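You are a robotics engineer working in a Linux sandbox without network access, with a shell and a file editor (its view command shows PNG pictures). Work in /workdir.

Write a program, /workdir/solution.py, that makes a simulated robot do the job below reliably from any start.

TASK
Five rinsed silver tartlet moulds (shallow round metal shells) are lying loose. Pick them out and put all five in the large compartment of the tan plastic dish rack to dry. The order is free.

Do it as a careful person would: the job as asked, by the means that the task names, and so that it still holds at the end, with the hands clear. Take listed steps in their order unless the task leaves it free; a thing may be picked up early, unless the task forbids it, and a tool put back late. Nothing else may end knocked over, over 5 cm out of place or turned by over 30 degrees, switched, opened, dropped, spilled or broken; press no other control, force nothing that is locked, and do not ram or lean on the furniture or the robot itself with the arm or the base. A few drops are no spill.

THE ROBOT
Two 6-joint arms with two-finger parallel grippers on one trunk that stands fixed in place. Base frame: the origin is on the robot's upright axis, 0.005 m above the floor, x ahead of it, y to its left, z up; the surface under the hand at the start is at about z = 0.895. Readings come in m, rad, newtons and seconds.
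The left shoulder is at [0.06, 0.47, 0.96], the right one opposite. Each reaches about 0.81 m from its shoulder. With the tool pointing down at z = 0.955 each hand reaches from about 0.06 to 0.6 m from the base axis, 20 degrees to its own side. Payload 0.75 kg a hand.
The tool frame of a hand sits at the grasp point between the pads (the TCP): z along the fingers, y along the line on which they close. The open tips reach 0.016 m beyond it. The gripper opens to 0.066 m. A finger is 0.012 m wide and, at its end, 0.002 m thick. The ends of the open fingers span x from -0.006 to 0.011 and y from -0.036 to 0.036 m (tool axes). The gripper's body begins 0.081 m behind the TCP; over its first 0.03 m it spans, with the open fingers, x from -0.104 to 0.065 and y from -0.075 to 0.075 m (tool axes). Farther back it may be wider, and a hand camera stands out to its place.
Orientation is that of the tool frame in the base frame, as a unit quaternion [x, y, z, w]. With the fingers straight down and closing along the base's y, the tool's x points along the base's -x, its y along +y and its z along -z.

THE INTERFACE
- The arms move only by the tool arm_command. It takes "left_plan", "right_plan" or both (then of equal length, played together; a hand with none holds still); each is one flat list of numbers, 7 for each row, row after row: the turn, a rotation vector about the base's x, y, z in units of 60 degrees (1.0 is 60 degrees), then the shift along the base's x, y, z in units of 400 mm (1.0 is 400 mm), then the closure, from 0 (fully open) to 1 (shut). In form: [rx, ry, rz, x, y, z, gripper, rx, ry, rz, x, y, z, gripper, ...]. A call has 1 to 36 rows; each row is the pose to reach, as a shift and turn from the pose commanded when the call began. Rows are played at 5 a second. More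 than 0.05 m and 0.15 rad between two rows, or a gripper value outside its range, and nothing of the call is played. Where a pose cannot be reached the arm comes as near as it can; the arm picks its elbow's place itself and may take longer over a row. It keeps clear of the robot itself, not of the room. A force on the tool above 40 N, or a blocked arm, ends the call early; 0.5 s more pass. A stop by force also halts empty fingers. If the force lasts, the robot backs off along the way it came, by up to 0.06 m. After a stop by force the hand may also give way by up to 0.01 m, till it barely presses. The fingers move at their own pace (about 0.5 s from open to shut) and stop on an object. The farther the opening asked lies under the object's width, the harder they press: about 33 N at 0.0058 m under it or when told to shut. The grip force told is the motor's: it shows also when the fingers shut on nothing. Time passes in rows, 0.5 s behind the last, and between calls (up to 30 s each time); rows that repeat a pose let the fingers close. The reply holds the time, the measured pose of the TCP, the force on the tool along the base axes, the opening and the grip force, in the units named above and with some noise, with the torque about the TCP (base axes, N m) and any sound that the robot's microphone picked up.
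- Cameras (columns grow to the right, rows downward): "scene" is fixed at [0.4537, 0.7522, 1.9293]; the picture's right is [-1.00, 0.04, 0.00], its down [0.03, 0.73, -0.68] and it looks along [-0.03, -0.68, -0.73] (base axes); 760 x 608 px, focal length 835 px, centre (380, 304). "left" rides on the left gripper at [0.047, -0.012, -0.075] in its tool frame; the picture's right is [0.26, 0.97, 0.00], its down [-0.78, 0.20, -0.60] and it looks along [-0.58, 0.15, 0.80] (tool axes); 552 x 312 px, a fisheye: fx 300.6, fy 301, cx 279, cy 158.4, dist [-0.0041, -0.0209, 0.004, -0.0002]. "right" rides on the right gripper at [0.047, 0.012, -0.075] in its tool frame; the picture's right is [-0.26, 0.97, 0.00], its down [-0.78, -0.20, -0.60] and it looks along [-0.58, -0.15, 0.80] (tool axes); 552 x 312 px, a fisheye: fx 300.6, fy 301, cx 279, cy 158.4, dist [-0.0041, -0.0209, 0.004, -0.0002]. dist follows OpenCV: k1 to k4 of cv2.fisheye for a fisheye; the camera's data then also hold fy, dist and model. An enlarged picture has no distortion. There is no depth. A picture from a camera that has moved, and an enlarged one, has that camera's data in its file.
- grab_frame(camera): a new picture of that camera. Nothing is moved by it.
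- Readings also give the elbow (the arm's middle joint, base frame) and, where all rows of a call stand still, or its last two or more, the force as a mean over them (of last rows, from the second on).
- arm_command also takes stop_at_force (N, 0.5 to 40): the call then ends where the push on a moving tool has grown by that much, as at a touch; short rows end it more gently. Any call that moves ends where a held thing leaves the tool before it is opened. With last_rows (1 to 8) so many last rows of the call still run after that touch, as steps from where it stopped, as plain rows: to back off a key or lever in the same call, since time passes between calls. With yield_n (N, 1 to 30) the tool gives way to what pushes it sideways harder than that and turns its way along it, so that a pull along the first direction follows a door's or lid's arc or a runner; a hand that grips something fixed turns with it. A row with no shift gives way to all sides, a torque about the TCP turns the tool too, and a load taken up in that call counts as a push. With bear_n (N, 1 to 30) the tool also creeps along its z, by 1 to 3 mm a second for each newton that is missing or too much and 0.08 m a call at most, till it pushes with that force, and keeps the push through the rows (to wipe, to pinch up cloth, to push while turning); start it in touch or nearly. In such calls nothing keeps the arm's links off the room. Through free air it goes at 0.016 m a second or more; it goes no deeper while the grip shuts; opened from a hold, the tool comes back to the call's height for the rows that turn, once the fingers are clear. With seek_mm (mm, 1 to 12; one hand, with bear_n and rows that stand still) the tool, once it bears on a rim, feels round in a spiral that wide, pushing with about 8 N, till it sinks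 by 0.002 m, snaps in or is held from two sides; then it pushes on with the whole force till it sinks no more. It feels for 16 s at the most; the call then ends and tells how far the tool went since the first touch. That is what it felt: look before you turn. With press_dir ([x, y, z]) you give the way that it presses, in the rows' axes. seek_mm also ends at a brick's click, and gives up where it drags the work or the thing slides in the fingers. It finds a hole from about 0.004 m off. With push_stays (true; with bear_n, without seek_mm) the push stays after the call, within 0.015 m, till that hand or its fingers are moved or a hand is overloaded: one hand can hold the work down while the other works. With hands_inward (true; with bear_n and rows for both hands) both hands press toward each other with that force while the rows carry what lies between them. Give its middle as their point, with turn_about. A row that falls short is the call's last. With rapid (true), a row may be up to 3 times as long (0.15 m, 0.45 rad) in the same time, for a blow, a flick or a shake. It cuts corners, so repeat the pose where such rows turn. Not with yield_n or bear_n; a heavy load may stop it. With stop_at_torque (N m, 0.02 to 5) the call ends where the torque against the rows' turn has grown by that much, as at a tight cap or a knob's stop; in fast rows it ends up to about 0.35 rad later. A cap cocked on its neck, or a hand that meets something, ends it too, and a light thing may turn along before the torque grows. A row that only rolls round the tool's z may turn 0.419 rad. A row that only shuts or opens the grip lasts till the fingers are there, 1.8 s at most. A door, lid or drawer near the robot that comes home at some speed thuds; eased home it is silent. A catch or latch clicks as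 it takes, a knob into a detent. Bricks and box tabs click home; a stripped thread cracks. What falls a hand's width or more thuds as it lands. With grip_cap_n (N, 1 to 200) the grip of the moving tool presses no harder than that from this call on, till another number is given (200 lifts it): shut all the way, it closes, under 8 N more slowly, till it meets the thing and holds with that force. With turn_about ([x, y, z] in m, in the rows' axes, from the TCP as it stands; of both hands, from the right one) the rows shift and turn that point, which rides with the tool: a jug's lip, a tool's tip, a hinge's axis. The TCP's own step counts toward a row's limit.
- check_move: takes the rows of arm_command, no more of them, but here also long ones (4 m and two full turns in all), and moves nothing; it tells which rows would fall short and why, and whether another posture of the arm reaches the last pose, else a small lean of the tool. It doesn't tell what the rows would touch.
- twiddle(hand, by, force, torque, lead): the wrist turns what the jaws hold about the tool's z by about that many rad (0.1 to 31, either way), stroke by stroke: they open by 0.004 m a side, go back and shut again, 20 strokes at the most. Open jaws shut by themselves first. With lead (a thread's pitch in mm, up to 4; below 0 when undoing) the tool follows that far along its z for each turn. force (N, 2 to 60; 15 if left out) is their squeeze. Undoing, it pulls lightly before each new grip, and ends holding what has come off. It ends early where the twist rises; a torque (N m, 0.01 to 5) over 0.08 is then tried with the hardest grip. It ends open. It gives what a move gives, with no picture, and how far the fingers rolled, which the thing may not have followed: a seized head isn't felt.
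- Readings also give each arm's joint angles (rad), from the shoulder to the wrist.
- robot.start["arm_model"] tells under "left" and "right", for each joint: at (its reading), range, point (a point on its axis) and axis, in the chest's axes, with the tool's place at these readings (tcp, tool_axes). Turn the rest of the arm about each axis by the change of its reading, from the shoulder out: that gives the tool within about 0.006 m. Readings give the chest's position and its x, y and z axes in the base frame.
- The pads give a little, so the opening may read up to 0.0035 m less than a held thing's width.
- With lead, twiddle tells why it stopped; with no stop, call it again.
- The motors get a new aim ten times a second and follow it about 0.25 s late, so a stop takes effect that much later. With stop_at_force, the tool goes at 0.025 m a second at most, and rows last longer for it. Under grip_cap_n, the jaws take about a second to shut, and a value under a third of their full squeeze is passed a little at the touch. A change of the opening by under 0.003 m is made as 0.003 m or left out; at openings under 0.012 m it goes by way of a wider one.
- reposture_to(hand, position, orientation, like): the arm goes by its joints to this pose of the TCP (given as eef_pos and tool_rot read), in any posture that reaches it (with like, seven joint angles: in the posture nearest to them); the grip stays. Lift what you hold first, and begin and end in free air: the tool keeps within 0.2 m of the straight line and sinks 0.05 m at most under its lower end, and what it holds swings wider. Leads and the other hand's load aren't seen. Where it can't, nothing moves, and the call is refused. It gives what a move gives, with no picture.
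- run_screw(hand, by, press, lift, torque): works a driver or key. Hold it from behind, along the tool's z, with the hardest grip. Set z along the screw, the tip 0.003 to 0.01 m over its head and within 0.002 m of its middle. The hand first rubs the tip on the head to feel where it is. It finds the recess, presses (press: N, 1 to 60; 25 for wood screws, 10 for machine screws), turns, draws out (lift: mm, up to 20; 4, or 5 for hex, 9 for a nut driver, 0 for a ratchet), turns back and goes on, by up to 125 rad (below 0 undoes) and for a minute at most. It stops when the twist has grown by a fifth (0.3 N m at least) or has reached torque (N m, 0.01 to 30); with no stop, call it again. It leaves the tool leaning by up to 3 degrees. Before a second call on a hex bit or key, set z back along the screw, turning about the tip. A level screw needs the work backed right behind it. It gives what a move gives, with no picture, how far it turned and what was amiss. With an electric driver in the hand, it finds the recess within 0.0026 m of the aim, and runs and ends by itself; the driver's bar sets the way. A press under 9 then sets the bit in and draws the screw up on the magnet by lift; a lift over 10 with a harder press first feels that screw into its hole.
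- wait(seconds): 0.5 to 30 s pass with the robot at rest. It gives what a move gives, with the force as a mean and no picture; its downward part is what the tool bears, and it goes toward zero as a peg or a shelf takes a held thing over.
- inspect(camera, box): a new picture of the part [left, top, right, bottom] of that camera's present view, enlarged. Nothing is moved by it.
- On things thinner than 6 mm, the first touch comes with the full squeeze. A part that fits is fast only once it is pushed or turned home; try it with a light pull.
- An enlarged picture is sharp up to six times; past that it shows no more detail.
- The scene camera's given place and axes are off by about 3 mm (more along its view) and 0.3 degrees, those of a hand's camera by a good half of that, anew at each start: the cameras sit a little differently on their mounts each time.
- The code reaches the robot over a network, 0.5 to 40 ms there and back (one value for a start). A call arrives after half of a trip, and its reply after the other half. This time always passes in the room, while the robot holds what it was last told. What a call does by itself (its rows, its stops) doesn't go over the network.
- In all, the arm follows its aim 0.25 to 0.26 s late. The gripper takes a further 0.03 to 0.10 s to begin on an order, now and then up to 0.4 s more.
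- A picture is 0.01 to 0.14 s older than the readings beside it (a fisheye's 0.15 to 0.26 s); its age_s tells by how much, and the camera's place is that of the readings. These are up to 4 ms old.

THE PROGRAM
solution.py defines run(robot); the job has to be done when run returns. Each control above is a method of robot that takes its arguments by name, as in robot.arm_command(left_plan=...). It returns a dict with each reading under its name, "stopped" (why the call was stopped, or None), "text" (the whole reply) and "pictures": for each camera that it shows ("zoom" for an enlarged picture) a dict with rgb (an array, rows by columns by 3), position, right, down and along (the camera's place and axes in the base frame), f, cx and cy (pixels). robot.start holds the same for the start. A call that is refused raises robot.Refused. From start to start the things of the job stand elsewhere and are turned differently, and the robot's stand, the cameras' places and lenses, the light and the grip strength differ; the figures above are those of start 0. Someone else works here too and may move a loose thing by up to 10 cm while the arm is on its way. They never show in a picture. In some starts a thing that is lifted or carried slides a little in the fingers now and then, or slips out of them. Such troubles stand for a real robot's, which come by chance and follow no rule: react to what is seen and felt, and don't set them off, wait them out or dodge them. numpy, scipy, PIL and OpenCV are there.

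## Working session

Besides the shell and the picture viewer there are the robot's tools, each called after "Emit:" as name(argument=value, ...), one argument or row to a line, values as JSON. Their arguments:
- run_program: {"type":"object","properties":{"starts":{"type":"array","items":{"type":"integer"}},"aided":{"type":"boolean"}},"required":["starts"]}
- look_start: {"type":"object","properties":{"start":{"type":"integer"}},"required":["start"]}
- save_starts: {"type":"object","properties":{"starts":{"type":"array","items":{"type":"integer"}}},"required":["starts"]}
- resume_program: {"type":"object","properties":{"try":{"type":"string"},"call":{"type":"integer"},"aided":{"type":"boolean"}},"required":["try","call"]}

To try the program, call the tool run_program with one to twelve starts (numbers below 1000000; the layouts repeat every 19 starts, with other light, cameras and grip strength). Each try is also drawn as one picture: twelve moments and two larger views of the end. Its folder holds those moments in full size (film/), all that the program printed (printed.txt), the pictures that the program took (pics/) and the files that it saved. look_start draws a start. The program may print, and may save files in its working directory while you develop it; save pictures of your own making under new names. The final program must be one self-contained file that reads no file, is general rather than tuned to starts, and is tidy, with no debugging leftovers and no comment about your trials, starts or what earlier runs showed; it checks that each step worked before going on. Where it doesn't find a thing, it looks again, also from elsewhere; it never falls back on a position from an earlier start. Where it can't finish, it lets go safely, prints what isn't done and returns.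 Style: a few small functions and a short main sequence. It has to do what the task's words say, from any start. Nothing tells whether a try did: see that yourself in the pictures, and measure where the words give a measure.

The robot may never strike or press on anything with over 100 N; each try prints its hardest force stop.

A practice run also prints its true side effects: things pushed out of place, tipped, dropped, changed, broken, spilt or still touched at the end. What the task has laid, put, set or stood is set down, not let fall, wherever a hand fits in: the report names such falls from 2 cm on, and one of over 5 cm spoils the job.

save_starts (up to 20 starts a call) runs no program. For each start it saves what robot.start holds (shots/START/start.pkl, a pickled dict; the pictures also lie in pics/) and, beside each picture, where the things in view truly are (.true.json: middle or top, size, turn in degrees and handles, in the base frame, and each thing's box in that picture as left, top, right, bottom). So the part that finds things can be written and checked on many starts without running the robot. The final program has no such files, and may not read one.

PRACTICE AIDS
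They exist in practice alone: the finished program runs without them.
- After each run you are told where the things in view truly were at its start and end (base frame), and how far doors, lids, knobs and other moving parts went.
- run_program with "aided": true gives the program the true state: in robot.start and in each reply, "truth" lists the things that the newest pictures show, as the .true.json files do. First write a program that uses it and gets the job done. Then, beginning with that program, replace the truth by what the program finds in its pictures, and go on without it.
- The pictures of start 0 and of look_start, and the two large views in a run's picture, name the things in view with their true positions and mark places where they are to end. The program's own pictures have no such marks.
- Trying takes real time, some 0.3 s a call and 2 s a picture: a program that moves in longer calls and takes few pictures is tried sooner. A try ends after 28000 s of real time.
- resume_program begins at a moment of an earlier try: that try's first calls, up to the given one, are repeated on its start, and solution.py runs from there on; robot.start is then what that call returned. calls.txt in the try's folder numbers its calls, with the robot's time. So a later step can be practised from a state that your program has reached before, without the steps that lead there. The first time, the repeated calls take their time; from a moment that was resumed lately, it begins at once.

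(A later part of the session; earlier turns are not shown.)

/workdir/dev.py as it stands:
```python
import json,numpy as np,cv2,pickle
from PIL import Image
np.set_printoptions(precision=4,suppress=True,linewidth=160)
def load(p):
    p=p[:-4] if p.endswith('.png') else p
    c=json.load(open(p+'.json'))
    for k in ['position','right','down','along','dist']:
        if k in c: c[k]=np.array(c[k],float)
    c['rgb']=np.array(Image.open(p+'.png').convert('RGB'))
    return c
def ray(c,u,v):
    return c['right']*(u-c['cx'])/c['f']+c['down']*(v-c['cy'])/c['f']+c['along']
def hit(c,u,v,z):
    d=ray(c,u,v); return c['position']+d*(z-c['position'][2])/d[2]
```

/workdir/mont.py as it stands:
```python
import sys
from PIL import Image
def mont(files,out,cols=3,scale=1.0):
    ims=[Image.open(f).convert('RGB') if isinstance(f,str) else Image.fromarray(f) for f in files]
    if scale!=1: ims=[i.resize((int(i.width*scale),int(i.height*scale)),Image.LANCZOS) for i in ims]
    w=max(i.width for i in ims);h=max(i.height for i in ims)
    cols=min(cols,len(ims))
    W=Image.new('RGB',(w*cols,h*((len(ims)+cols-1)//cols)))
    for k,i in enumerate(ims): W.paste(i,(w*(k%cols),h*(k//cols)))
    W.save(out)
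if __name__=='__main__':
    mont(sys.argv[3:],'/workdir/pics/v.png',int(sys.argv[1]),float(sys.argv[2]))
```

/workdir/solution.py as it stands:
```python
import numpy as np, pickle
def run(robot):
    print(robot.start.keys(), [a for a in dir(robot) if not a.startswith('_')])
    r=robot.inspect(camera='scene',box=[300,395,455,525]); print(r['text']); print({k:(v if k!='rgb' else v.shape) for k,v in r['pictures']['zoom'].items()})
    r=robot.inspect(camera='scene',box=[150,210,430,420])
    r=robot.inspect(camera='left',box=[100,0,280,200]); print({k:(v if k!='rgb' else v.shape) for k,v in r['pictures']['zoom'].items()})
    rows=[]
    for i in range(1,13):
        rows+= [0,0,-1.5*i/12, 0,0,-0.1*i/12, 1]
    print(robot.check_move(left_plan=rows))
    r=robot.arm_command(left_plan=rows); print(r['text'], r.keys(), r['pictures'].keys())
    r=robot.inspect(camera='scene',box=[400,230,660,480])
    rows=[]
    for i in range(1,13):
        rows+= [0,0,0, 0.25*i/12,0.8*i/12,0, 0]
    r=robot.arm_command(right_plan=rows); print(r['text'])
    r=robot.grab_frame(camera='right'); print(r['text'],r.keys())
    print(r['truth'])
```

View /workdir/pics/v.png

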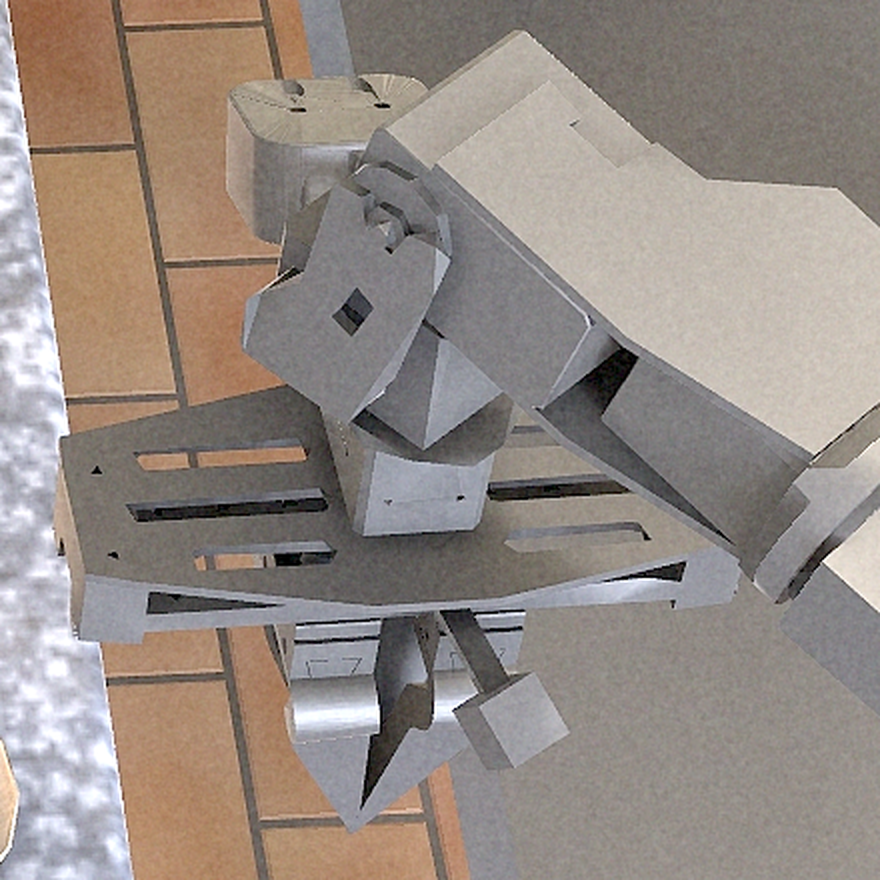

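```bash
cd /workdir; cat > plan.py <<'E'
import numpy as np
from scipy.spatial.transform import Rotation
UP=np.array([0,0,1.])
RIM,BASE,DEPTH=0.047,0.032,0.024
SHOULDER={'left':np.array([.06,.47,.96]),'right':np.array([.06,-.47,.96])}
TILT=np.radians(30)
def unit(v): return v/np.linalg.norm(v,axis=-1,keepdims=True)
def grasp_pose(c,az,flip,tilt=TILT):
    e=np.array([np.cos(az),np.sin(az),0])
    z=-(np.sin(tilt)*e+np.cos(tilt)*UP); y=flip*(np.cos(tilt)*e-np.sin(tilt)*UP)
    return c+RIM*e, np.column_stack([np.cross(y,z),y,z])
def posture(hand,p,R):
    w=p-0.2*R[:,2]-SHOULDER[hand]
    d=np.linalg.norm(w); out=unit(w*[1,1,0]); side=np.cross(UP,out)
    dd=min(d,0.6059)
    el=np.arcsin(w[2]/d)-np.arccos((0.3**2+dd**2-0.306**2)/(2*0.3*dd))
    fore=np.cos(el)*out+np.sin(el)*UP
    ax=unit(np.cross(fore,R[:,2]))
    bend=np.arccos(fore@R[:,2])
    twist=np.arctan2(np.cross(side,ax)@fore,side@ax)
    roll=np.arctan2(np.cross(ax,R[:,1])@R[:,2],ax@R[:,1])
    return d,twist,bend,roll
def reach(hand,p,R):
    d,t,b,r=posture(hand,p,R)
    return d<0.6 and abs(t)<1.6 and 0.3<b<2.1 and abs(r)<2.9
def box(x,y,z,n=(3,3,2)):
    return np.stack(np.meshgrid(*[np.linspace(*a,k) for a,k in zip((x,y,z),n)]),-1).reshape(-1,3)
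HAND=np.vstack([box((-.007,.009),(-.012,.012),(.016,.016),(2,2,1)),box((-.010,.012),(-.022,.022),(0,0),(2,2,1)),box((-.02,.022),(-.035,.035),(-.02,-.081),(3,3,4)),
  box((-.035,.035),(-.075,.075),(-.081,-.081),(4,9,1)),box((-.11,.068),(-.025,.025),(-.075,-.075),(9,3,1))])
def clearance(p,R,rack,others):
    P=p+HAND@R.T
    x,y,z,a=rack  # rim centre
    L=(P-[x,y,z])@Rotation.from_euler('z',a).as_matrix()
    def bx(lo,hi): 
        return np.linalg.norm(np.maximum(np.maximum(np.array(lo)-L,L-np.array(hi)),0),axis=1).min()
    c=min(bx((-.183,-.163,-.1),(-.168,.163,0)),bx((-.183,.148,-.1),(.183,.163,0)),bx((-.183,-.163,-.1),(.183,-.148,0)),bx((.071,-.163,-.1),(.183,.163,0)),bx((.085,-.15,-.1),(.17,.15,.045)),bx((-.04,-.6,-.1),(.4,-.17,.3)))
    for o in others:
        r=np.linalg.norm((P-o)[:,:2],axis=1)
        c=min(c,np.hypot(np.maximum(r-RIM,0),np.maximum(P[:,2]-o[2],0)).min())
    return c
SLOTS=[(0.020,0.047),(0.020,-0.095),(-0.116,-0.095),(-0.116,0.047),(-0.048,-0.024)]
def slot_pos(rack,s):
    return np.array(rack[:3])+Rotation.from_euler('z',rack[3]).apply([s[0],s[1],-0.015])
def options(hand,c,rack,others,flip,tilt=TILT):
    o=[]
    for az in range(0,360,10):
        p,R=grasp_pose(c,np.radians(az),flip,tilt)
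        hi=p.copy(); hi[2]=rack[2]+0.05
        if reach(hand,p,R) and reach(hand,p+[0,0,0.02],R):
            o.append((round(clearance(p,R,rack,others)*1000),az,round(posture(hand,p,R)[0],3),reach(hand,hi,R)))
    return sorted(o,key=lambda t:-min(t[0],20)+t[2]*10)
E
cat >> dev.py <<'E'
def truth(s):
    T={}
    for c in ['scene','left','right']:
        for t in json.load(open(f'/workdir/shots/{s}/pics/000_{c}.true.json'))['things']:
            T[(t['name'],tuple(t.get('centre',t.get('top'))))]=t
    return parse_truth(T.values())
def parse_truth(T):
    M=[np.array(t['centre'])+[0,0,0.012] for t in T if t['name']=='tartlet mould']
    r=[t for t in T if t['name']=='dish rack' and 'top' in t][0]
    a=np.radians(r['yaw']+90)
    return M,np.array([r['top'][0]+0.04*np.cos(a),r['top'][1]+0.04*np.sin(a),r['top'][2]+0.074,a])
E
python -c "
from dev import *; from plan import *
for s in range(19):
    M,rack=truth(s)
    def best(h,c,oth):
        o=sorted(options(h,c,rack,oth,1)+options(h,c,rack,oth,-1),key=lambda t:-min(t[0],15)+t[2]*10)
        return f'{o[0][0]:2d}@{o[0][1]:3d}/{o[0][2]*100:.0f}'+(' ' if o[0][3] else '*') if o else '    --    '
    S=[slot_pos(rack,x) for x in SLOTS]
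    for h in ['left','right']:
        print(f'{s:2d}',h[0],'M',' '.join(best(h,m,[o for o in M if o is not m]) for m in M),'| S',' '.join(best(h,m,[o for o in S[:i]]) for i,m in enumerate(S)))
"
```

```text
 0 l M 27@130/38  46@140/36   0@140/45  15@130/45  22@130/58* | S     --         --         --      4@ 90/59*     --    
 0 r M 16@220/53      --      0@230/56      --         --     | S 51@220/53  25@170/50  15@100/56  24@310/58*  6@180/47 
 1 l M 27@130/33  46@140/30   0@140/39  16@130/38  25@150/49  | S 18@140/58*     --         --      8@ 60/59*     --    
 1 r M 17@220/54      --      0@240/56      --         --     | S 51@220/52  25@170/48  15@100/56  24@310/56   6@180/47 
 2 l M 24@130/36  48@140/33   0@140/42  19@130/42   0@140/50  | S     --         --         --      4@100/57      --    
 2 r M 15@210/57*     --      0@230/59*     --         --     | S 42@220/53  23@180/50  16@110/54  26@320/59*  6@190/46 
 3 l M 22@130/38  53@130/34  22@ 70/53  77@150/48  26@130/50  | S     --         --         --      3@110/56      --    
 3 r M 20@220/49   0@240/56   0@230/52      --      0@230/59* | S 46@220/51  17@180/47  19@100/54  18@310/55   1@190/44 
 4 l M 29@130/28  39@150/27   0@140/36  24@120/39  23@150/50  | S 15@130/56      --      1@110/59* 11@ 50/59*  0@120/57 
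 4 r M  0@250/58*     --         --         --         --     | S 52@220/51  20@170/47  21@ 90/57* 16@300/53   4@180/47 
 5 l M 30@130/35  43@140/33  24@ 60/55  37@150/48  21@120/52  | S     --         --         --      3@100/54      --    
 5 r M 21@210/55      --      0@230/55      --         --     | S 51@220/50  17@170/46  19@ 90/55  18@300/53   1@180/45 
 6 l M 38@140/39  38@150/39   0@140/47  20@120/51      --     | S     --         --         --      3@100/57      --    
 6 r M     --         --         --         --         --     | S 51@220/58* 30@160/56   0@220/40  10@290/59*  1@170/55 
 7 l M     --         --         --         --         --     | S     --         --         --         --         --    
 7 r M 26@200/27  19@180/36   7@ 60/58* 22@140/54  20@190/54  | S 37@170/42  30@160/43  18@ 90/41  22@300/52   1@170/36 
 8 l M 26@130/35  47@140/32   8@ 60/53  18@150/39  19@120/54  | S     --         --         --      4@ 90/55      --    
 8 r M 16@220/52   0@240/59*  0@240/54      --         --     | S 50@220/50  27@170/47  17@100/54  23@310/55   4@180/45 
 9 l M 32@140/32  42@150/29   0@140/38  20@130/39  15@140/52  | S 18@140/57      --         --      5@ 70/57   0@130/58*
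 9 r M 21@220/59*     --         --         --         --     | S 47@220/58* 15@180/54   0@220/40   9@300/59*  0@220/49 
10 l M 23@130/44  48@140/40   0@130/50  21@130/48      --     | S     --         --         --         --         --    
10 r M 22@220/50   0@240/58*  0@230/54      --         --     | S 39@210/55  17@180/51  19@100/57   8@280/52   1@190/47 
11 l M 25@120/52  47@130/48   0@120/58* 45@140/59*     --     | S     --         --         --         --         --    
11 r M 23@200/40  18@180/52   0@220/41  15@210/57*  0@210/48  | S 37@200/38  28@170/37  18@100/38  23@310/45   3@180/32 
12 l M 24@130/37  48@140/34   3@ 60/56  19@150/41   0@140/51  | S     --         --         --      3@110/56      --    
12 r M 20@220/52   0@240/59*  0@230/55      --         --     | S 47@220/53  15@180/49  18@100/56  19@310/57   0@210/44 
13 l M 26@130/41  47@140/38   0@130/48  16@130/46      --     | S     --         --         --      0@120/59*     --    
13 r M 17@220/49   0@240/56   0@230/52      --         --     | S 40@210/51  28@170/48  18@100/53  22@310/56   3@180/45 
14 l M 32@130/33  43@140/31   0@140/40  21@120/42  15@130/53  | S 18@130/59*     --         --      4@ 60/59*  0@120/59*
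14 r M 20@210/57*     --      0@240/57*     --         --     | S 51@220/51  15@170/47  18@ 90/57* 19@300/54   0@220/42 
15 l M 26@130/45  47@140/42   0@140/52  16@130/51      --     | S     --         --         --         --         --    
15 r M 18@220/52      --      0@230/56      --         --     | S 40@210/56  28@170/53  18@100/58  11@300/59*  3@180/49 
16 l M 24@130/41  53@130/37   0@130/47  18@130/45      --     | S     --         --         --         --         --    
16 r M 30@200/51   0@240/56   0@230/52      --         --     | S 37@210/47  25@180/44  15@110/47  26@320/54   6@190/40 
17 l M 32@130/42  43@140/40   5@ 70/58* 22@150/50   7@130/57* | S     --         --         --      1@120/59*     --    
17 r M 21@210/49   0@240/56   0@230/51      --      0@220/58* | S 47@210/48  15@170/44  18@ 90/52  19@300/52   0@210/39 
18 l M 24@130/31  48@140/29   0@140/38  19@130/38  18@ 70/57* | S  5@130/59*     --         --      5@ 80/59*     --    
18 r M 26@220/57*     --      0@240/59*     --         --     | S 40@220/54  30@180/51  18@110/56  20@320/59*  1@190/47 
```

```bash
cd /workdir; cat > motion.py <<'E'
class Arm:
    def __init__(s,robot,hand):
        s.robot,s.hand,s.grip=robot,hand,0.0
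        s.read(robot.start)
    def read(s,r):
        s.r=r
        s.p=np.array(r[s.hand+'_eef_pos']); s.R=Rotation.from_quat(r[s.hand+'_tool_rot']).as_matrix()
    def move(s,p=None,R=None,grip=None,step=0.03,hold=0,**kw):
        if grip is not None: s.grip=grip
        d=np.zeros(3) if p is None else p-s.p
        w=np.zeros(3) if R is None else Rotation.from_matrix(R@s.R.T).as_rotvec()
        n=int(max(np.linalg.norm(d)/step,np.linalg.norm(w)/0.13))+1
        rows=[[*(w*k/n/np.radians(60)),*(d*k/n/0.4),s.grip] for k in list(range(1,n+1))+[n]*hold]
        r=s.robot.arm_command(**{s.hand+'_plan':[float(x) for x in np.ravel(rows)]},**kw)
        s.read(r)
        ex=[l for l in r['text'].split('\n') if not l.startswith(('time','left_','right_','chest')) and 'joints allow' not in l]
        print(s.hand,'n',n,'d',np.round(d*1000,1),'err',None if p is None else np.round((s.p-p)*1000,1),None if R is None else np.round(np.degrees(Rotation.from_matrix(s.R@R.T).as_rotvec()),1),'F',r[s.hand+'_ft_force'],'w',r[s.hand+'_width'],r[s.hand+'_gripper_force'],r['stopped'],ex)
        return r
def parse_truth(T):
    M=[np.array(t['centre'])+[0,0,0.012] for t in T if t['name']=='tartlet mould']
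    r=[t for t in T if t['name']=='dish rack' and 'top' in t][0]
    a=np.radians(r['yaw']+90)
    return M,np.array([r['top'][0]+0.04*np.cos(a),r['top'][1]+0.04*np.sin(a),r['top'][2]+0.074,a])
def shot(robot,cam,A=None):
    r=robot.grab_frame(camera=cam)
    T=[t for t in r['truth'] if t['name']=='tartlet mould']
    if A is not None and T:
        t=min(T,key=lambda t:np.linalg.norm(A.p-t['centre'])); print('   shot',t['centre'],t['tilt'],t['foot_top_z'],'in tool',np.round((t['centre']-A.p)@A.R*1000,1),A.r[A.hand+'_joint angles'])
    else: print('   shot',[(t['centre'],t['tilt']) for t in T])
    return r
E
cat plan.py motion.py - > solution.py <<'E'
def pick(robot,A,c,az,flip,tilt):
    p,R=grasp_pose(c,np.radians(az),flip,np.radians(tilt))
    print('posture',posture(A.hand,p,R))
    h=p-0.10*R[:,2]
    A.move(h,R,0.7); shot(robot,A.hand,A)
    A.move(p-0.04*R[:,2],R); A.move(p-0.04*R[:,2],R); shot(robot,A.hand,A)
    A.move(p,R,step=0.01); shot(robot,A.hand,A)
    A.move(grip=1,hold=2); shot(robot,A.hand,A)
    A.move(p+[0,0,0.03]-0.01*R[:,2],R,step=0.01); shot(robot,A.hand,A)
    A.move(p+[0,0,0.08]-0.04*R[:,2],R);
def place(robot,A,c,az,flip,tilt):
    p,R=grasp_pose(c,np.radians(az),flip,np.radians(tilt))
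    h=p.copy(); h[2]=A.p[2]
    A.move(h,R); shot(robot,A.hand,A)
    A.move(p+[0,0,0.03],R); A.move(p+[0,0,0.03],R); shot(robot,A.hand,A)
    A.move(p+[0,0,0.002],R,step=0.01); shot(robot,A.hand,A)
    robot.inspect(camera='scene',box=[200,230,520,530])
    A.move(grip=0.75,hold=2); shot(robot,A.hand,A)
    A.move(p-0.04*R[:,2],R,step=0.01); shot(robot,A.hand,A)
    A.move(p-0.04*R[:,2]+[0,0,0.06],R)
def run(robot):
    M,rack=parse_truth(robot.start['truth'])
    L,Rt=Arm(robot,'left'),Arm(robot,'right')
    R0=Rt.R.copy(); p0=Rt.p.copy()
    L.move(np.array([0.3,0.45,1.1]),L.R)
    Rt.move(np.array([0.33,-0.2,1.1]),Rt.R)
    pick(robot,Rt,M[0],220,-1,33)
    place(robot,Rt,slot_pos(rack,SLOTS[0]),220,-1,33)
    Rt.move(p0,R0)
    pick(robot,L,M[4],150,1,42)
    place(robot,L,M[0],130,1,33)
    L.move(np.array([0.3,0.45,1.1]),R0)
    shot(robot,'scene')
E
```

```text
(no output)
```

Emit:
run_program(
  starts=[0],
  aided=true,
)

```text
start 0: the program ran to its end; ended at 52 s after 55 calls; force stops 0; side effects: none; picture: runs/003_start0/film.png
truly, at the start (base frame, m): tartlet mould middle [0.388, 0.088, 0.91], turned -92.0 degrees; dish rack top [0.523, -0.132, 0.902], turned -89.0 degrees; tartlet mould middle [0.43, 0.17, 0.91], turned -89.0 degrees; tartlet mould middle [0.482, 0.075, 0.91], turned -89.0 degrees; tartlet mould middle [0.535, 0.168, 0.91], turned -89.0 degrees; tartlet mould middle [0.673, 0.139, 0.91], turned 89.0 degrees; microwave door middle [0.566, -0.515, 1.039], turned to 0.0 degrees (shut 0.0, open 100.0); microwave power dial middle [0.541, -0.74, 1.093], turned to 180.0 degrees (shut 0.0, open 180.0); microwave timer dial middle [0.541, -0.74, 0.994], turned to 0.0 degrees (shut 0.0, open 300.0);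 chopping board middle [0.688, -0.565, 1.177], turned -87.0 degrees; cheese board middle [0.688, -0.565, 1.192], turned -92.0 degrees
truly, at the end (base frame, m): tartlet mould middle [0.575, -0.087, 0.95], turned -91.0 degrees; dish rack top [0.523, -0.132, 0.902], turned -89.0 degrees; tartlet mould middle [0.43, 0.17, 0.91], turned -89.0 degrees; tartlet mould middle [0.483, 0.075, 0.91], turned -89.0 degrees; tartlet mould middle [0.535, 0.168, 0.91], turned -89.0 degrees; tartlet mould middle [0.388, 0.084, 0.91], turned 62.0 degrees; microwave door middle [0.566, -0.515, 1.039], turned to 0.0 degrees (shut 0.0, open 100.0); microwave power dial middle [0.541, -0.74, 1.093], turned to 180.0 degrees (shut 0.0, open 180.0); chopping board middle [0.688, -0.565, 1.177], turned -87.0 degrees; cheese board middle [0.688, -0.565, 1.192], turned -92.0 degrees; microwave timer dial middle [0.541, -0.74, 0.994], turned to 0.0 degrees (shut 0.0, open 300.0); tap spout middle [0.726, 0.373, 0.988], turned to 0.0 degrees (shut -20.0, open 75.0)
truly, parts that move: microwave door turns from 0 (shut) to 100 (open) degrees: 0 at the start, 0 to 0 on the way, 0 at the end; microwave power dial turns from 0 (shut) to 180 (open) degrees: 180 at the start, 180 to 180 on the way, 180 at the end; microwave timer dial turns from 0 (shut) to 300 (open) degrees: 0 at the start, 0 to 0 on the way, 0 at the end; tap spout turns from -20 (shut) to 75 (open) degrees: 0 at the start, 0 to 0 on the way, 0 at the end; eco button slides from 0 (shut) to 3 (open) mm: -0 at the start, -0 to -0 on the way, -0 at the end; dishwasher power button slides from 0 (shut) to 3 (open) mm: -0 at the start, -0 to -0 on the way, -0 at the end; tap lever turns from 0 (shut) to 28 (open) degrees: -0 at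 the start, -0 to -0 on the way, -0 at the end; hot wash button slides from 0 (shut) to 3 (open) mm: -0 at the start, -0 to -0 on the way, -0 at the end
[0.673, 0.139, 0.91] 0 [0.898, 0.922] in tool [  0.1 -22.7  77.7] [0.482, 0.541, 0.0, 1.326, 0.063, 0.532, 1.485]
left n 4 d [ 19.2 -11.4 -29.8] err [-1.9  3.7 -1. ] [-0.2  0.1  0.4] F [-17.5, 10.2, -0.6] w 0.0198 0.1 None []
   shot [0.673, 0.139, 0.91] 0 [0.898, 0.922] in tool [  2.5 -30.1  42. ] [0.48, 0.646, 0.0, 1.246, 0.058, 0.52, 1.494]
left n 1 d [0. 0. 0.] err None None F [-19.8, 9.8, 1.1] w 0.0017 32.9 None []
   shot [0.67, 0.138, 0.917] 13 [0.895, 0.94] in tool [  5.5 -32.2  35. ] [0.482, 0.648, 0.0, 1.241, 0.04, 0.52, 1.503]
left n 4 d [-5.1 -0.4 38. ] err [ -1.4   2.  -27.6] [ 1.1  2.3 -0. ] F [-1.7, 1.1, -9.5] w 0.0017 33.4 None []
   shot [0.663, 0.14, 0.926] 10 [0.905, 0.947] in tool [  5.1 -32.4  34.2] [0.482, 0.632, 0.0, 1.213, 0.052, 0.609, 1.497]
left n 4 d [-16.    8.1  99.9] err [ 6.6 -3.   1.9] [-0.3 -0.2 -0.1] F [-1.7, 0.8, -8.8] w 0.0017 33.1 None []
left n 9 d [-257.9  -48.9    0. ] err [ 1.5 -2.5 20.8] [-1.1 -1.1  0.2] F [10.7, -11.5, 2.7] w 0.0017 33.1 None []
   shot [0.39, 0.085, 1.045] 7 [1.025, 1.064] in tool [  0.1 -34.   34.8] [0.859, -0.033, 0.0, 1.749, 0.007, 0.824, 1.555]
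left n 4 d [  -1.5    2.5 -102.4] err [-4.3  2.  15.7] [-1.2 -1.2 -0. ] F [1.5, -2.3, 6.9] w 0.0017 33.1 None []
left n 1 d [  4.3  -2.  -15.7] err [-2.2  3.1 -5.1] [ 0.4  0.6 -0.1] F [-7.7, 6.5, -0.3] w 0.0017 33.2 None []
   shot [0.384, 0.089, 0.935] 5 [0.917, 0.953] in tool [  2.6 -33.8  35.4] [0.853, 0.07, 0.0, 1.984, 0.031, 0.525, 1.527]
left n 3 d [  2.2  -3.1 -22.9] err [ 2.9 -1.5  4.5] [-0.3 -0.5  0.1] F [3.3, -1.4, 6.9] w 0.0017 33.4 None []
   shot [0.389, 0.084, 0.918] 6 [0.899, 0.936] in tool [  3.2 -33.9  35.1] [0.853, 0.113, 0.0, 2.005, 0.024, 0.438, 1.532]
left n 1 d [0. 0. 0.] err None None F [2.0, -2.0, 1.9] w 0.0168 0.1 None []
   shot [0.388, 0.084, 0.91] 0 [0.898, 0.922] in tool [  4.  -28.9  40.9] [0.853, 0.115, 0.0, 2.005, 0.024, 0.435, 1.531]
left n 4 d [-17.1  18.4  27.4] err [  0.1  -0.6 -11.8] [0.8 0.6 0.2] F [10.6, -8.9, -2.2] w 0.0168 0.1 None []
   shot [0.388, 0.084, 0.91] 0 [0.898, 0.922] in tool [  2.5 -42.6  66.4] [0.857, 0.024, 0.0, 2.051, 0.017, 0.508, 1.545]
left n 3 d [-0.1  0.6 71.8] err [-2.3  0.9 -5.2] [ 0.7  0.9 -0.2] F [-0.9, -0.5, -8.6] w 0.0168 0.1 None []
left n 11 d [-41.5 308.4  89.7] err [ 3.7 -3.7 10.2] [-2.9  1.6  0. ] F [-1.0, -0.5, -8.6] w 0.0168 0.1 None []
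   shot [([0.575, -0.087, 0.95], 0), ([0.43, 0.17, 0.91], 0), ([0.483, 0.075, 0.91], 0), ([0.535, 0.168, 0.91], 0), ([0.388, 0.084, 0.91], 0)]
```

```bash
cd /workdir/runs/003_start0; head -34 printed.txt | cut -c1-170; cd pics; python /workdir/mont.py 4 1 $(ls *_right.png | tail -n +2) $(ls *_left.png | tail -n +2 | head -5)
```

```text
left n 9 d [ 19.8 231.8 -62. ] err [-0.1 -0.5  1.5] [-0.6  0.6  0. ] F [11.3, -1.0, 8.2] w 0.066 0.1 None []
right n 10 d [ 29.8 270.5 -57.6] err [-1.8 -5.5 -1.6] [-0.9  0.1  0. ] F [-10.4, -11.0, -8.3] w 0.066 0.0 None []
posture (np.float64(0.5194995783560153), np.float64(-0.3414719594041917), np.float64(0.7758988191046449), np.float64(2.19986732766369))
right n 9 d [-17.9 228.3 -92.5] err [-0.1  0.  -4.6] [-1.4 -0.4 -0.4] F [-5.2, -16.3, -3.5] w 0.0198 0.2 None []
   shot [0.388, 0.088, 0.91] 0 [0.898, 0.922] in tool [  2.8  36.7 131.5] [1.201, 0.363, 0.0, 1.374, -0.351, 0.937, 2.215]
right n 2 d [ 25.1  21.  -45.8] err [-2.   1.  -0.7] [0.2 0.  0.1] F [-8.0, -16.7, -1.1] w 0.0198 0.1 None []
right n 1 d [ 2.  -1.   0.7] err [0.8 2.1 0.8] [ 0.4 -0.2  0. ] F [-8.6, -16.1, -1.8] w 0.0198 0.0 None []
   shot [0.388, 0.088, 0.91] 0 [0.898, 0.922] in tool [-1.3 30.3 75.4] [1.162, 0.49, 0.0, 1.328, -0.34, 0.82, 2.206]
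right n 4 d [ 15.9  11.9 -34.3] err [-2.3 -1.6 -0.8] [-0.4  0.1 -0. ] F [-7.5, -17.2, -0.2] w 0.0198 0.0 None []
   shot [0.388, 0.088, 0.91] 0 [0.898, 0.922] in tool [-0.2 35.9 36.3] [1.147, 0.585, 0.0, 1.285, -0.346, 0.78, 2.203]
right n 1 d [0. 0. 0.] err None None F [-9.0, -19.6, -0.1] w 0.0036 33.0 None []
   shot [0.387, 0.087, 0.911] 3 [0.897, 0.925] in tool [-1.1 32.3 35.7] [1.147, 0.586, 0.0, 1.274, -0.342, 0.782, 2.201]
right n 4 d [-2.8 -3.7 37. ] err [  1.2  -0.7 -27.7] [-2.6  1.  -0.2] F [2.2, 3.6, -7.0] w 0.0036 32.7 None []
   shot [0.384, 0.083, 0.918] 3 [0.903, 0.934] in tool [ 0.5 31.9 35.9] [1.147, 0.585, 0.0, 1.23, -0.318, 0.869, 2.162]
right n 4 d [-13.7  -9.8 102.8] err [4.  4.8 0.6] [ 0.3 -0.  -0.1] F [1.6, -0.4, -9.8] w 0.0036 32.3 None []
right n 9 d [ 206.9 -162.8    0. ] err [-2.5 -1.2 24.5] [ 2.6 -0.5  0.1] F [-17.7, -11.9, -7.6] w 0.0036 32.7 None []
   shot [0.578, -0.084, 1.051] 4 [1.034, 1.068] in tool [ 1.6 32.5 34.6] [0.607, 0.461, 0.0, 1.038, 0.091, 1.037, 1.464]
right n 3 d [  2.5   1.2 -69.6] err [ 0.4 -2.4  7.7] [ 0.5 -0.6 -0.1] F [3.9, 0.4, 5.3] w 0.0036 32.6 None []
right n 1 d [-0.4  2.4 -7.7] err [ 0.2 -1.1 -2.9] [-0.5 -0.  -0. ] F [-3.2, -3.9, 3.1] w 0.0036 33.1 None []
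   shot [0.581, -0.085, 0.977] 3 [0.963, 0.991] in tool [ 1.1 32.7 34.2] [0.618, 0.503, 0.0, 1.196, 0.049, 0.874, 1.468]
right n 3 d [ -0.2   1.1 -25.1] err [0.3 1.6 2.2] [ 0.1 -0.1 -0.1] F [2.4, 1.1, 6.9] w 0.0036 33.1 None []
   shot [0.582, -0.082, 0.954] 3 [0.94, 0.968] in tool [ 0.7 33.1 35. ] [0.62, 0.52, 0.0, 1.246, 0.061, 0.799, 1.463]
right n 1 d [0. 0. 0.] err None None F [4.4, 3.2, 5.5] w 0.0168 0.1 None []
   shot [0.582, -0.082, 0.95] 0 [0.938, 0.962] in tool [ 0.1 32.  37.6] [0.62, 0.52, 0.0, 1.251, 0.063, 0.798, 1.459]
right n 4 d [-16.4 -15.6  30.4] err [  1.2   2.9 -22.2] [-0.9  1.4  0.1] F [16.3, 12.7, 0.0] w 0.0168 0.0 None []
   shot [0.575, -0.087, 0.95] 0 [0.938, 0.962] in tool [ 0.7 38.4 49.5] [0.616, 0.457, 0.0, 1.314, 0.066, 0.826, 1.456]
right n 3 d [-1.2 -2.9 82.2] err [ 0.4  0.1 -6.8] [-0.5  0.9 -0. ] F [-0.9, 0.2, -8.3] w 0.0168 0.0 None []
right n 15 d [-229.7 -342.4  109.9] err [ 3.5 -0.1 23. ] [ 3.6  1.4 -0.1] F [0.5, 0.5, -7.9] w 0.0168 0.1 None []
posture (np.float64(0.5276568865298961), np.float64(-0.05092097539980344), np.float64(0.530169949798697), np.float64(-1.4982570438701812))
left n 13 d [ 274.4 -253.5 -105.2] err [-7.1  4.2 -5.5] [1.3 0.7 0.8] F [-14.0, 8.5, -2.0] w 0.0198 0.0 None []
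   shot [0.535, 0.168, 0.91] 0 [0.898, 0.922] in tool [45.  61.7 52.6] [0.487, 0.337, 0.0, 1.508, 0.009, 0.585, 1.536]
left n 3 d [ 41.9 -24.3 -39.1] err [-0.2 -2.7 -1.7] [ 0.2  0.4 -0.1] F [-17.1, 8.0, -0.2] w 0.0198 0.1 None []
left n 1 d [0.2 2.7 1.7] err [ 4.  -2.   0.1] [-0.3 -0.5 -0.1] F [6.4, -3.7, 3.5] w 0.0198 0.1 None []
   shot [0.673, 0.139, 0.91] 0 [0.898, 0.922] in tool [  0.1 -22.7  77.7] [0.482, 0.541, 0.0, 1.326, 0.063, 0.532, 1.485]
```

View /workdir/pics/v.png

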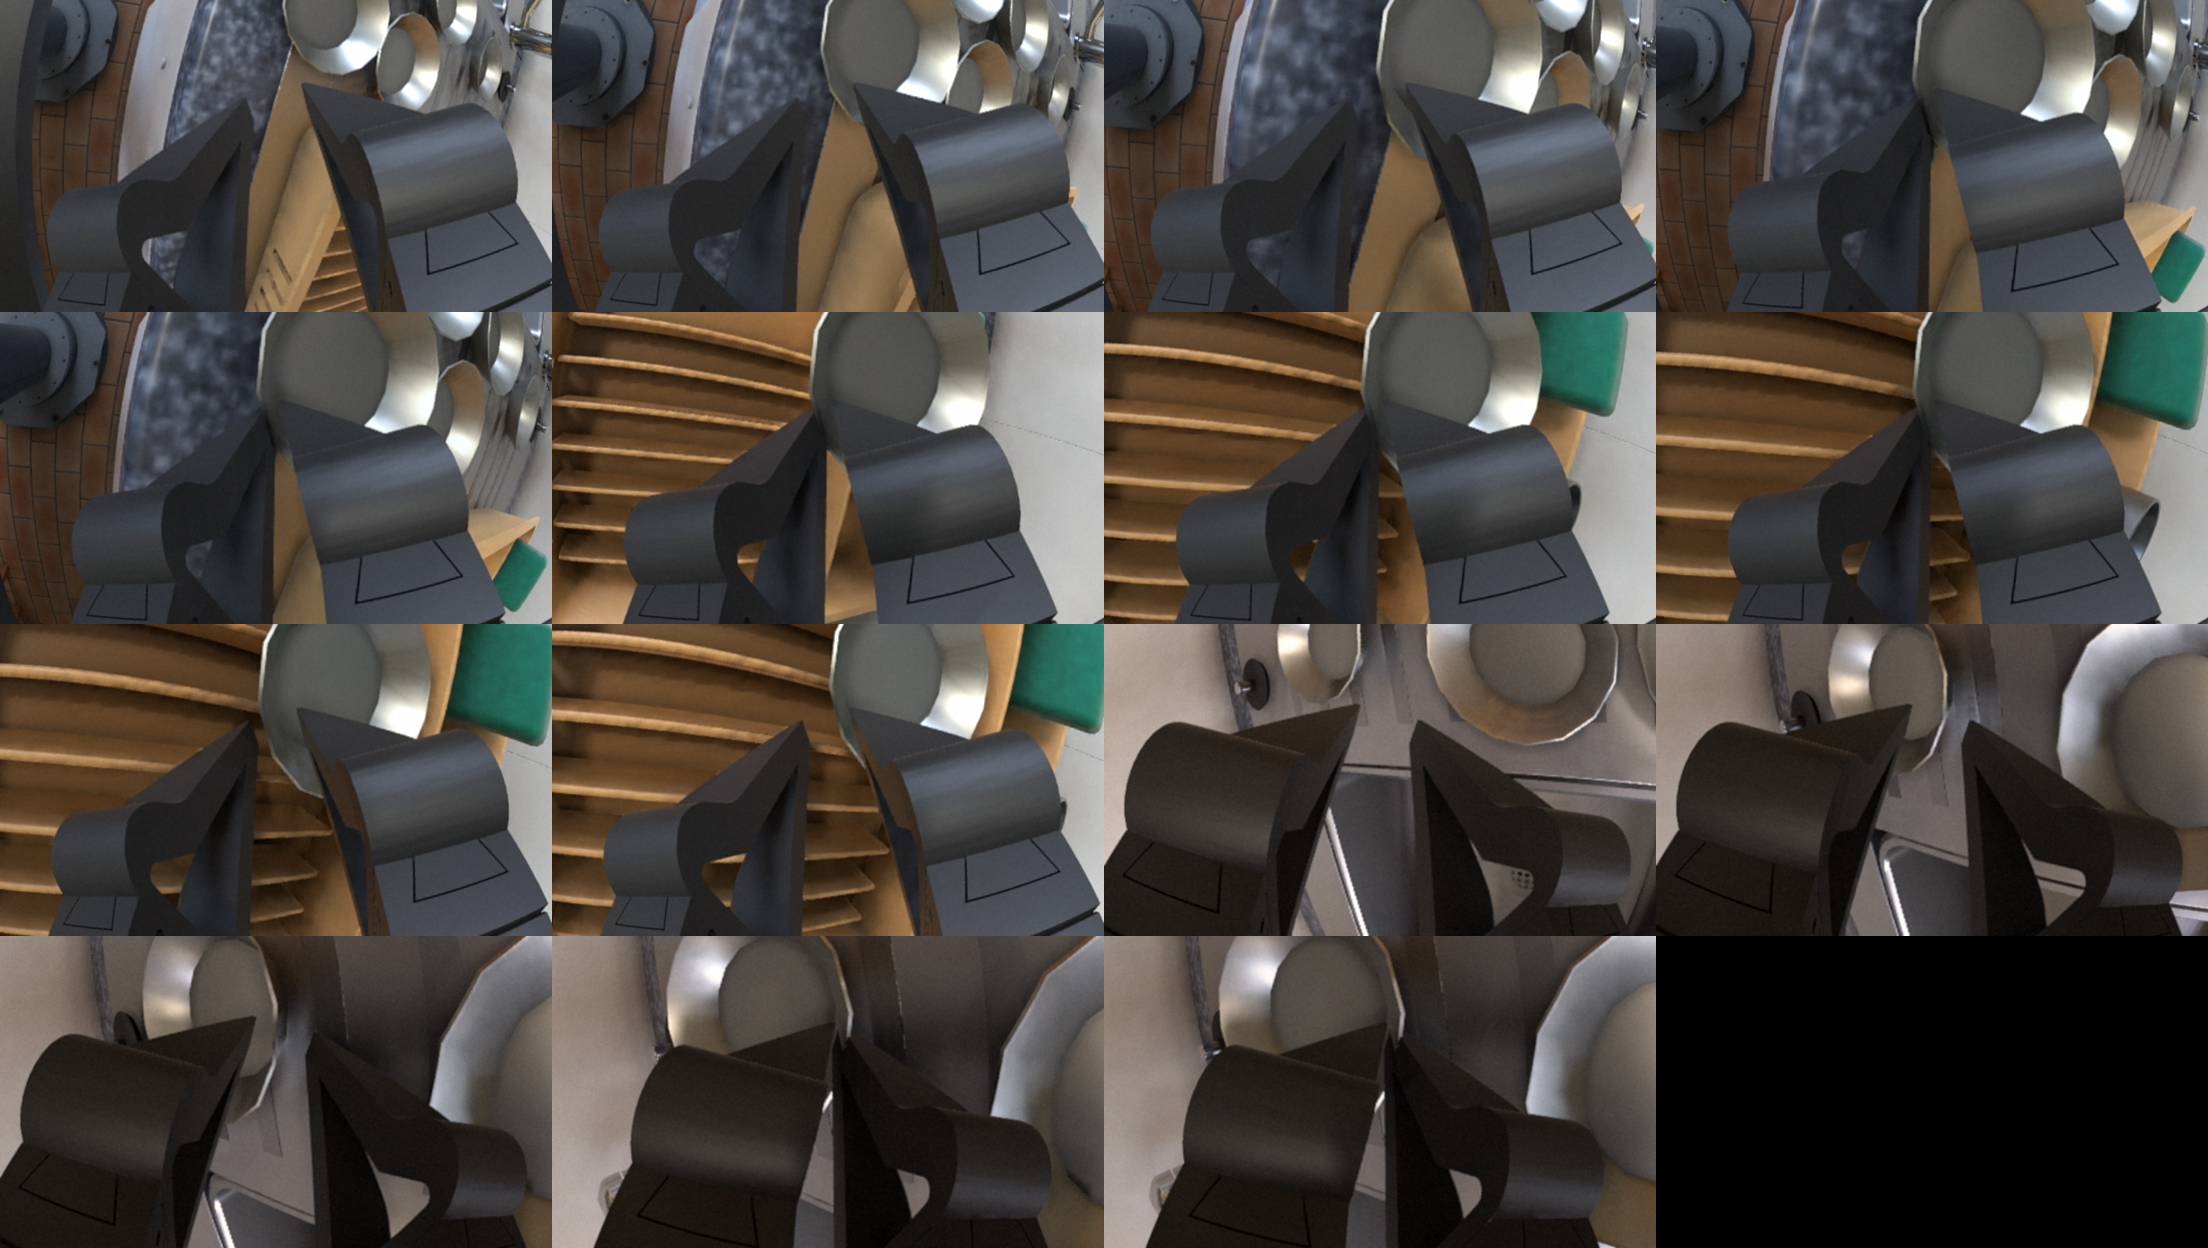

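```bash
cd /workdir; cat plan.py - > solution.py <<'E'
import pickle
def run(robot):
    rng=np.random.default_rng(0)
    log=[]
    for hand,sg in [('right',-1),('left',1)]:
        r=robot.start
        p=np.array(r[hand+'_eef_pos']); R=Rotation.from_quat([0,1,0,0]).as_matrix()
        p0,R0=p.copy(),R.copy()
        def go(p2,R2,step,hold=0):
            nonlocal p,R
            d=p2-p; w=Rotation.from_matrix(R2@R.T).as_rotvec()
            n=int(max(np.linalg.norm(d)/step,np.linalg.norm(w)/0.13))+1
            rows=[[*(w*k/n/np.radians(60)),*(d*k/n/0.4),0.7] for k in list(range(1,n+1))+[n]*hold]
            r=robot.arm_command(**{hand+'_plan':[float(x) for x in np.ravel(rows)]})
            p,R=p2,R2
            log.append(dict(hand=hand,p=p,R=R,step=step,r={k:v for k,v in r.items() if k!='pictures'}))
        for k in range(7):
            while True:
                c=np.array([rng.uniform(.38,.56),sg*rng.uniform(.05,.2),rng.uniform(1.06,1.08)])
                az=np.arctan2(sg*.47-c[1],.06-c[0])+rng.uniform(-.6,.6)
                q,Q=grasp_pose(c,az,sg)
                if posture(hand,q,Q)[0]<0.55: break
            go(q,Q,0.03)
            go(q,Q,0.03,hold=3)
            for j in range(4):
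                d=unit(rng.normal(size=3))*0.03
                go(q+d,Q,[0.005,0.01][j%2])
                go(q+d*1.15,Q,0.002)
        go(p0,R0,0.03)
    pickle.dump((robot.start['arm_model'],log),open('log.pkl','wb'))
E
```

```text
(no output)
```

Emit:
run_program(
  starts=[0,8],
  aided=true,
)

```text
start 0: the program ran to its end; ended at 213 s after 142 calls; force stops 0; side effects: none; picture: runs/004_start0/film.png
truly, at the start (base frame, m): tartlet mould middle [0.388, 0.088, 0.91], turned -92.0 degrees; dish rack top [0.523, -0.132, 0.902], turned -89.0 degrees; tartlet mould middle [0.43, 0.17, 0.91], turned -89.0 degrees; tartlet mould middle [0.482, 0.075, 0.91], turned -89.0 degrees; tartlet mould middle [0.535, 0.168, 0.91], turned -89.0 degrees; tartlet mould middle [0.673, 0.139, 0.91], turned 89.0 degrees; microwave door middle [0.566, -0.515, 1.039], turned to 0.0 degrees (shut 0.0, open 100.0); microwave power dial middle [0.541, -0.74, 1.093], turned to 180.0 degrees (shut 0.0, open 180.0); microwave timer dial middle [0.541, -0.74, 0.994], turned to 0.0 degrees (shut 0.0, open 300.0); chopping board middle [0.688, -0.565, 1.177], turned -87.0 degrees; cheese board middle [0.688, -0.565, 1.192], turned -92.0 degrees
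truly, at the end (base frame, m): tartlet mould middle [0.388, 0.088, 0.91], turned -92.0 degrees; dish rack top [0.523, -0.132, 0.902], turned -89.0 degrees; tartlet mould middle [0.43, 0.17, 0.91], turned -89.0 degrees; tartlet mould middle [0.482, 0.075, 0.91], turned -89.0 degrees; tartlet mould middle [0.535, 0.168, 0.91], turned -89.0 degrees; tartlet mould middle [0.673, 0.139, 0.91], turned 89.0 degrees; microwave door middle [0.566, -0.515, 1.039], turned to 0.0 degrees (shut 0.0, open 100.0); microwave power dial middle [0.541, -0.74, 1.093], turned to 180.0 degrees (shut 0.0, open 180.0); microwave timer dial middle [0.541, -0.74, 0.994], turned to 0.0 degrees (shut 0.0, open 300.0); chopping board middle [0.688, -0.565, 1.177], turned -87.0 degrees; cheese board middle [0.688, -0.565, 1.192], turned -92.0 degrees
truly, parts that move: microwave door turns from 0 (shut) to 100 (open) degrees: 0 at the start, 0 to 0 on the way, 0 at the end; microwave power dial turns from 0 (shut) to 180 (open) degrees: 180 at the start, 180 to 180 on the way, 180 at the end; microwave timer dial turns from 0 (shut) to 300 (open) degrees: 0 at the start, 0 to 0 on the way, 0 at the end; eco button slides from 0 (shut) to 3 (open) mm: -0 at the start, -0 to -0 on the way, -0 at the end; dishwasher power button slides from 0 (shut) to 3 (open) mm: -0 at the start, -0 to -0 on the way, -0 at the end; microwave turntable turns from 0 (shut) to 90 (open) degrees: 0 at the start, 0 to 0 on the way, 0 at the end; tap spout turns from -20 (shut) to 75 (open) degrees: 0 at the start, 0 to 0 on the way, 0 at the end; tap lever turns from 0 (shut) to 28 (open) degrees: -0 at the start, -0 to -0 on the way, -0 at the end

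start 8: the program ran to its end; ended at 207 s after 142 calls; force stops 0; side effects: none; picture: runs/004_start8/film.png
truly, at the start (base frame, m): tartlet mould middle [0.338, 0.096, 0.914], turned -91.0 degrees; dish rack top [0.476, -0.121, 0.907], turned -88.0 degrees; tartlet mould middle [0.378, 0.179, 0.914], turned -88.0 degrees; tartlet mould middle [0.431, 0.085, 0.914], turned -88.0 degrees; tartlet mould middle [0.502, 0.208, 0.914], turned -4.0 degrees; tartlet mould middle [0.625, 0.17, 0.914], turned 99.0 degrees; microwave door middle [0.525, -0.504, 1.043], turned to 0.0 degrees (shut 0.0, open 100.0); microwave power dial middle [0.504, -0.729, 1.098], turned to 180.0 degrees (shut 0.0, open 180.0); chopping board middle [0.649, -0.551, 1.182], turned -86.0 degrees; cheese board middle [0.649, -0.551, 1.196], turned -91.0 degrees; microwave timer dial middle [0.504, -0.729, 0.999], turned to 0.0 degrees (shut 0.0, open 300.0); microwave turntable middle [0.676, -0.508, 0.948], turned to 0.0 degrees (shut 0.0, open 90.0)
truly, at the end (base frame, m): tartlet mould middle [0.338, 0.096, 0.914], turned -91.0 degrees; dish rack top [0.476, -0.121, 0.907], turned -88.0 degrees; tartlet mould middle [0.378, 0.179, 0.914], turned -88.0 degrees; tartlet mould middle [0.431, 0.085, 0.914], turned -88.0 degrees; tartlet mould middle [0.502, 0.208, 0.914], turned -4.0 degrees; tartlet mould middle [0.625, 0.17, 0.914], turned 99.0 degrees; microwave door middle [0.525, -0.504, 1.043], turned to 0.0 degrees (shut 0.0, open 100.0); microwave power dial middle [0.504, -0.729, 1.098], turned to 180.0 degrees (shut 0.0, open 180.0); chopping board middle [0.649, -0.551, 1.182], turned -86.0 degrees; cheese board middle [0.649, -0.551, 1.196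], turned -91.0 degrees; microwave turntable middle [0.676, -0.508, 0.948], turned to 0.0 degrees (shut 0.0, open 90.0)
truly, parts that move: microwave door turns from 0 (shut) to 100 (open) degrees: 0 at the start, 0 to 0 on the way, 0 at the end; microwave power dial turns from 0 (shut) to 180 (open) degrees: 180 at the start, 180 to 180 on the way, 180 at the end; microwave timer dial turns from 0 (shut) to 300 (open) degrees: 0 at the start, 0 to 0 on the way, 0 at the end; microwave turntable turns from 0 (shut) to 90 (open) degrees: 0 at the start, 0 to 0 on the way, 0 at the end; tap lever turns from 0 (shut) to 28 (open) degrees: -0 at the start, -0 to -0 on the way, -0 at the end; tap spout turns from -20 (shut) to 75 (open) degrees: 0 at the start, 0 to 0 on the way, 0 at the end
```

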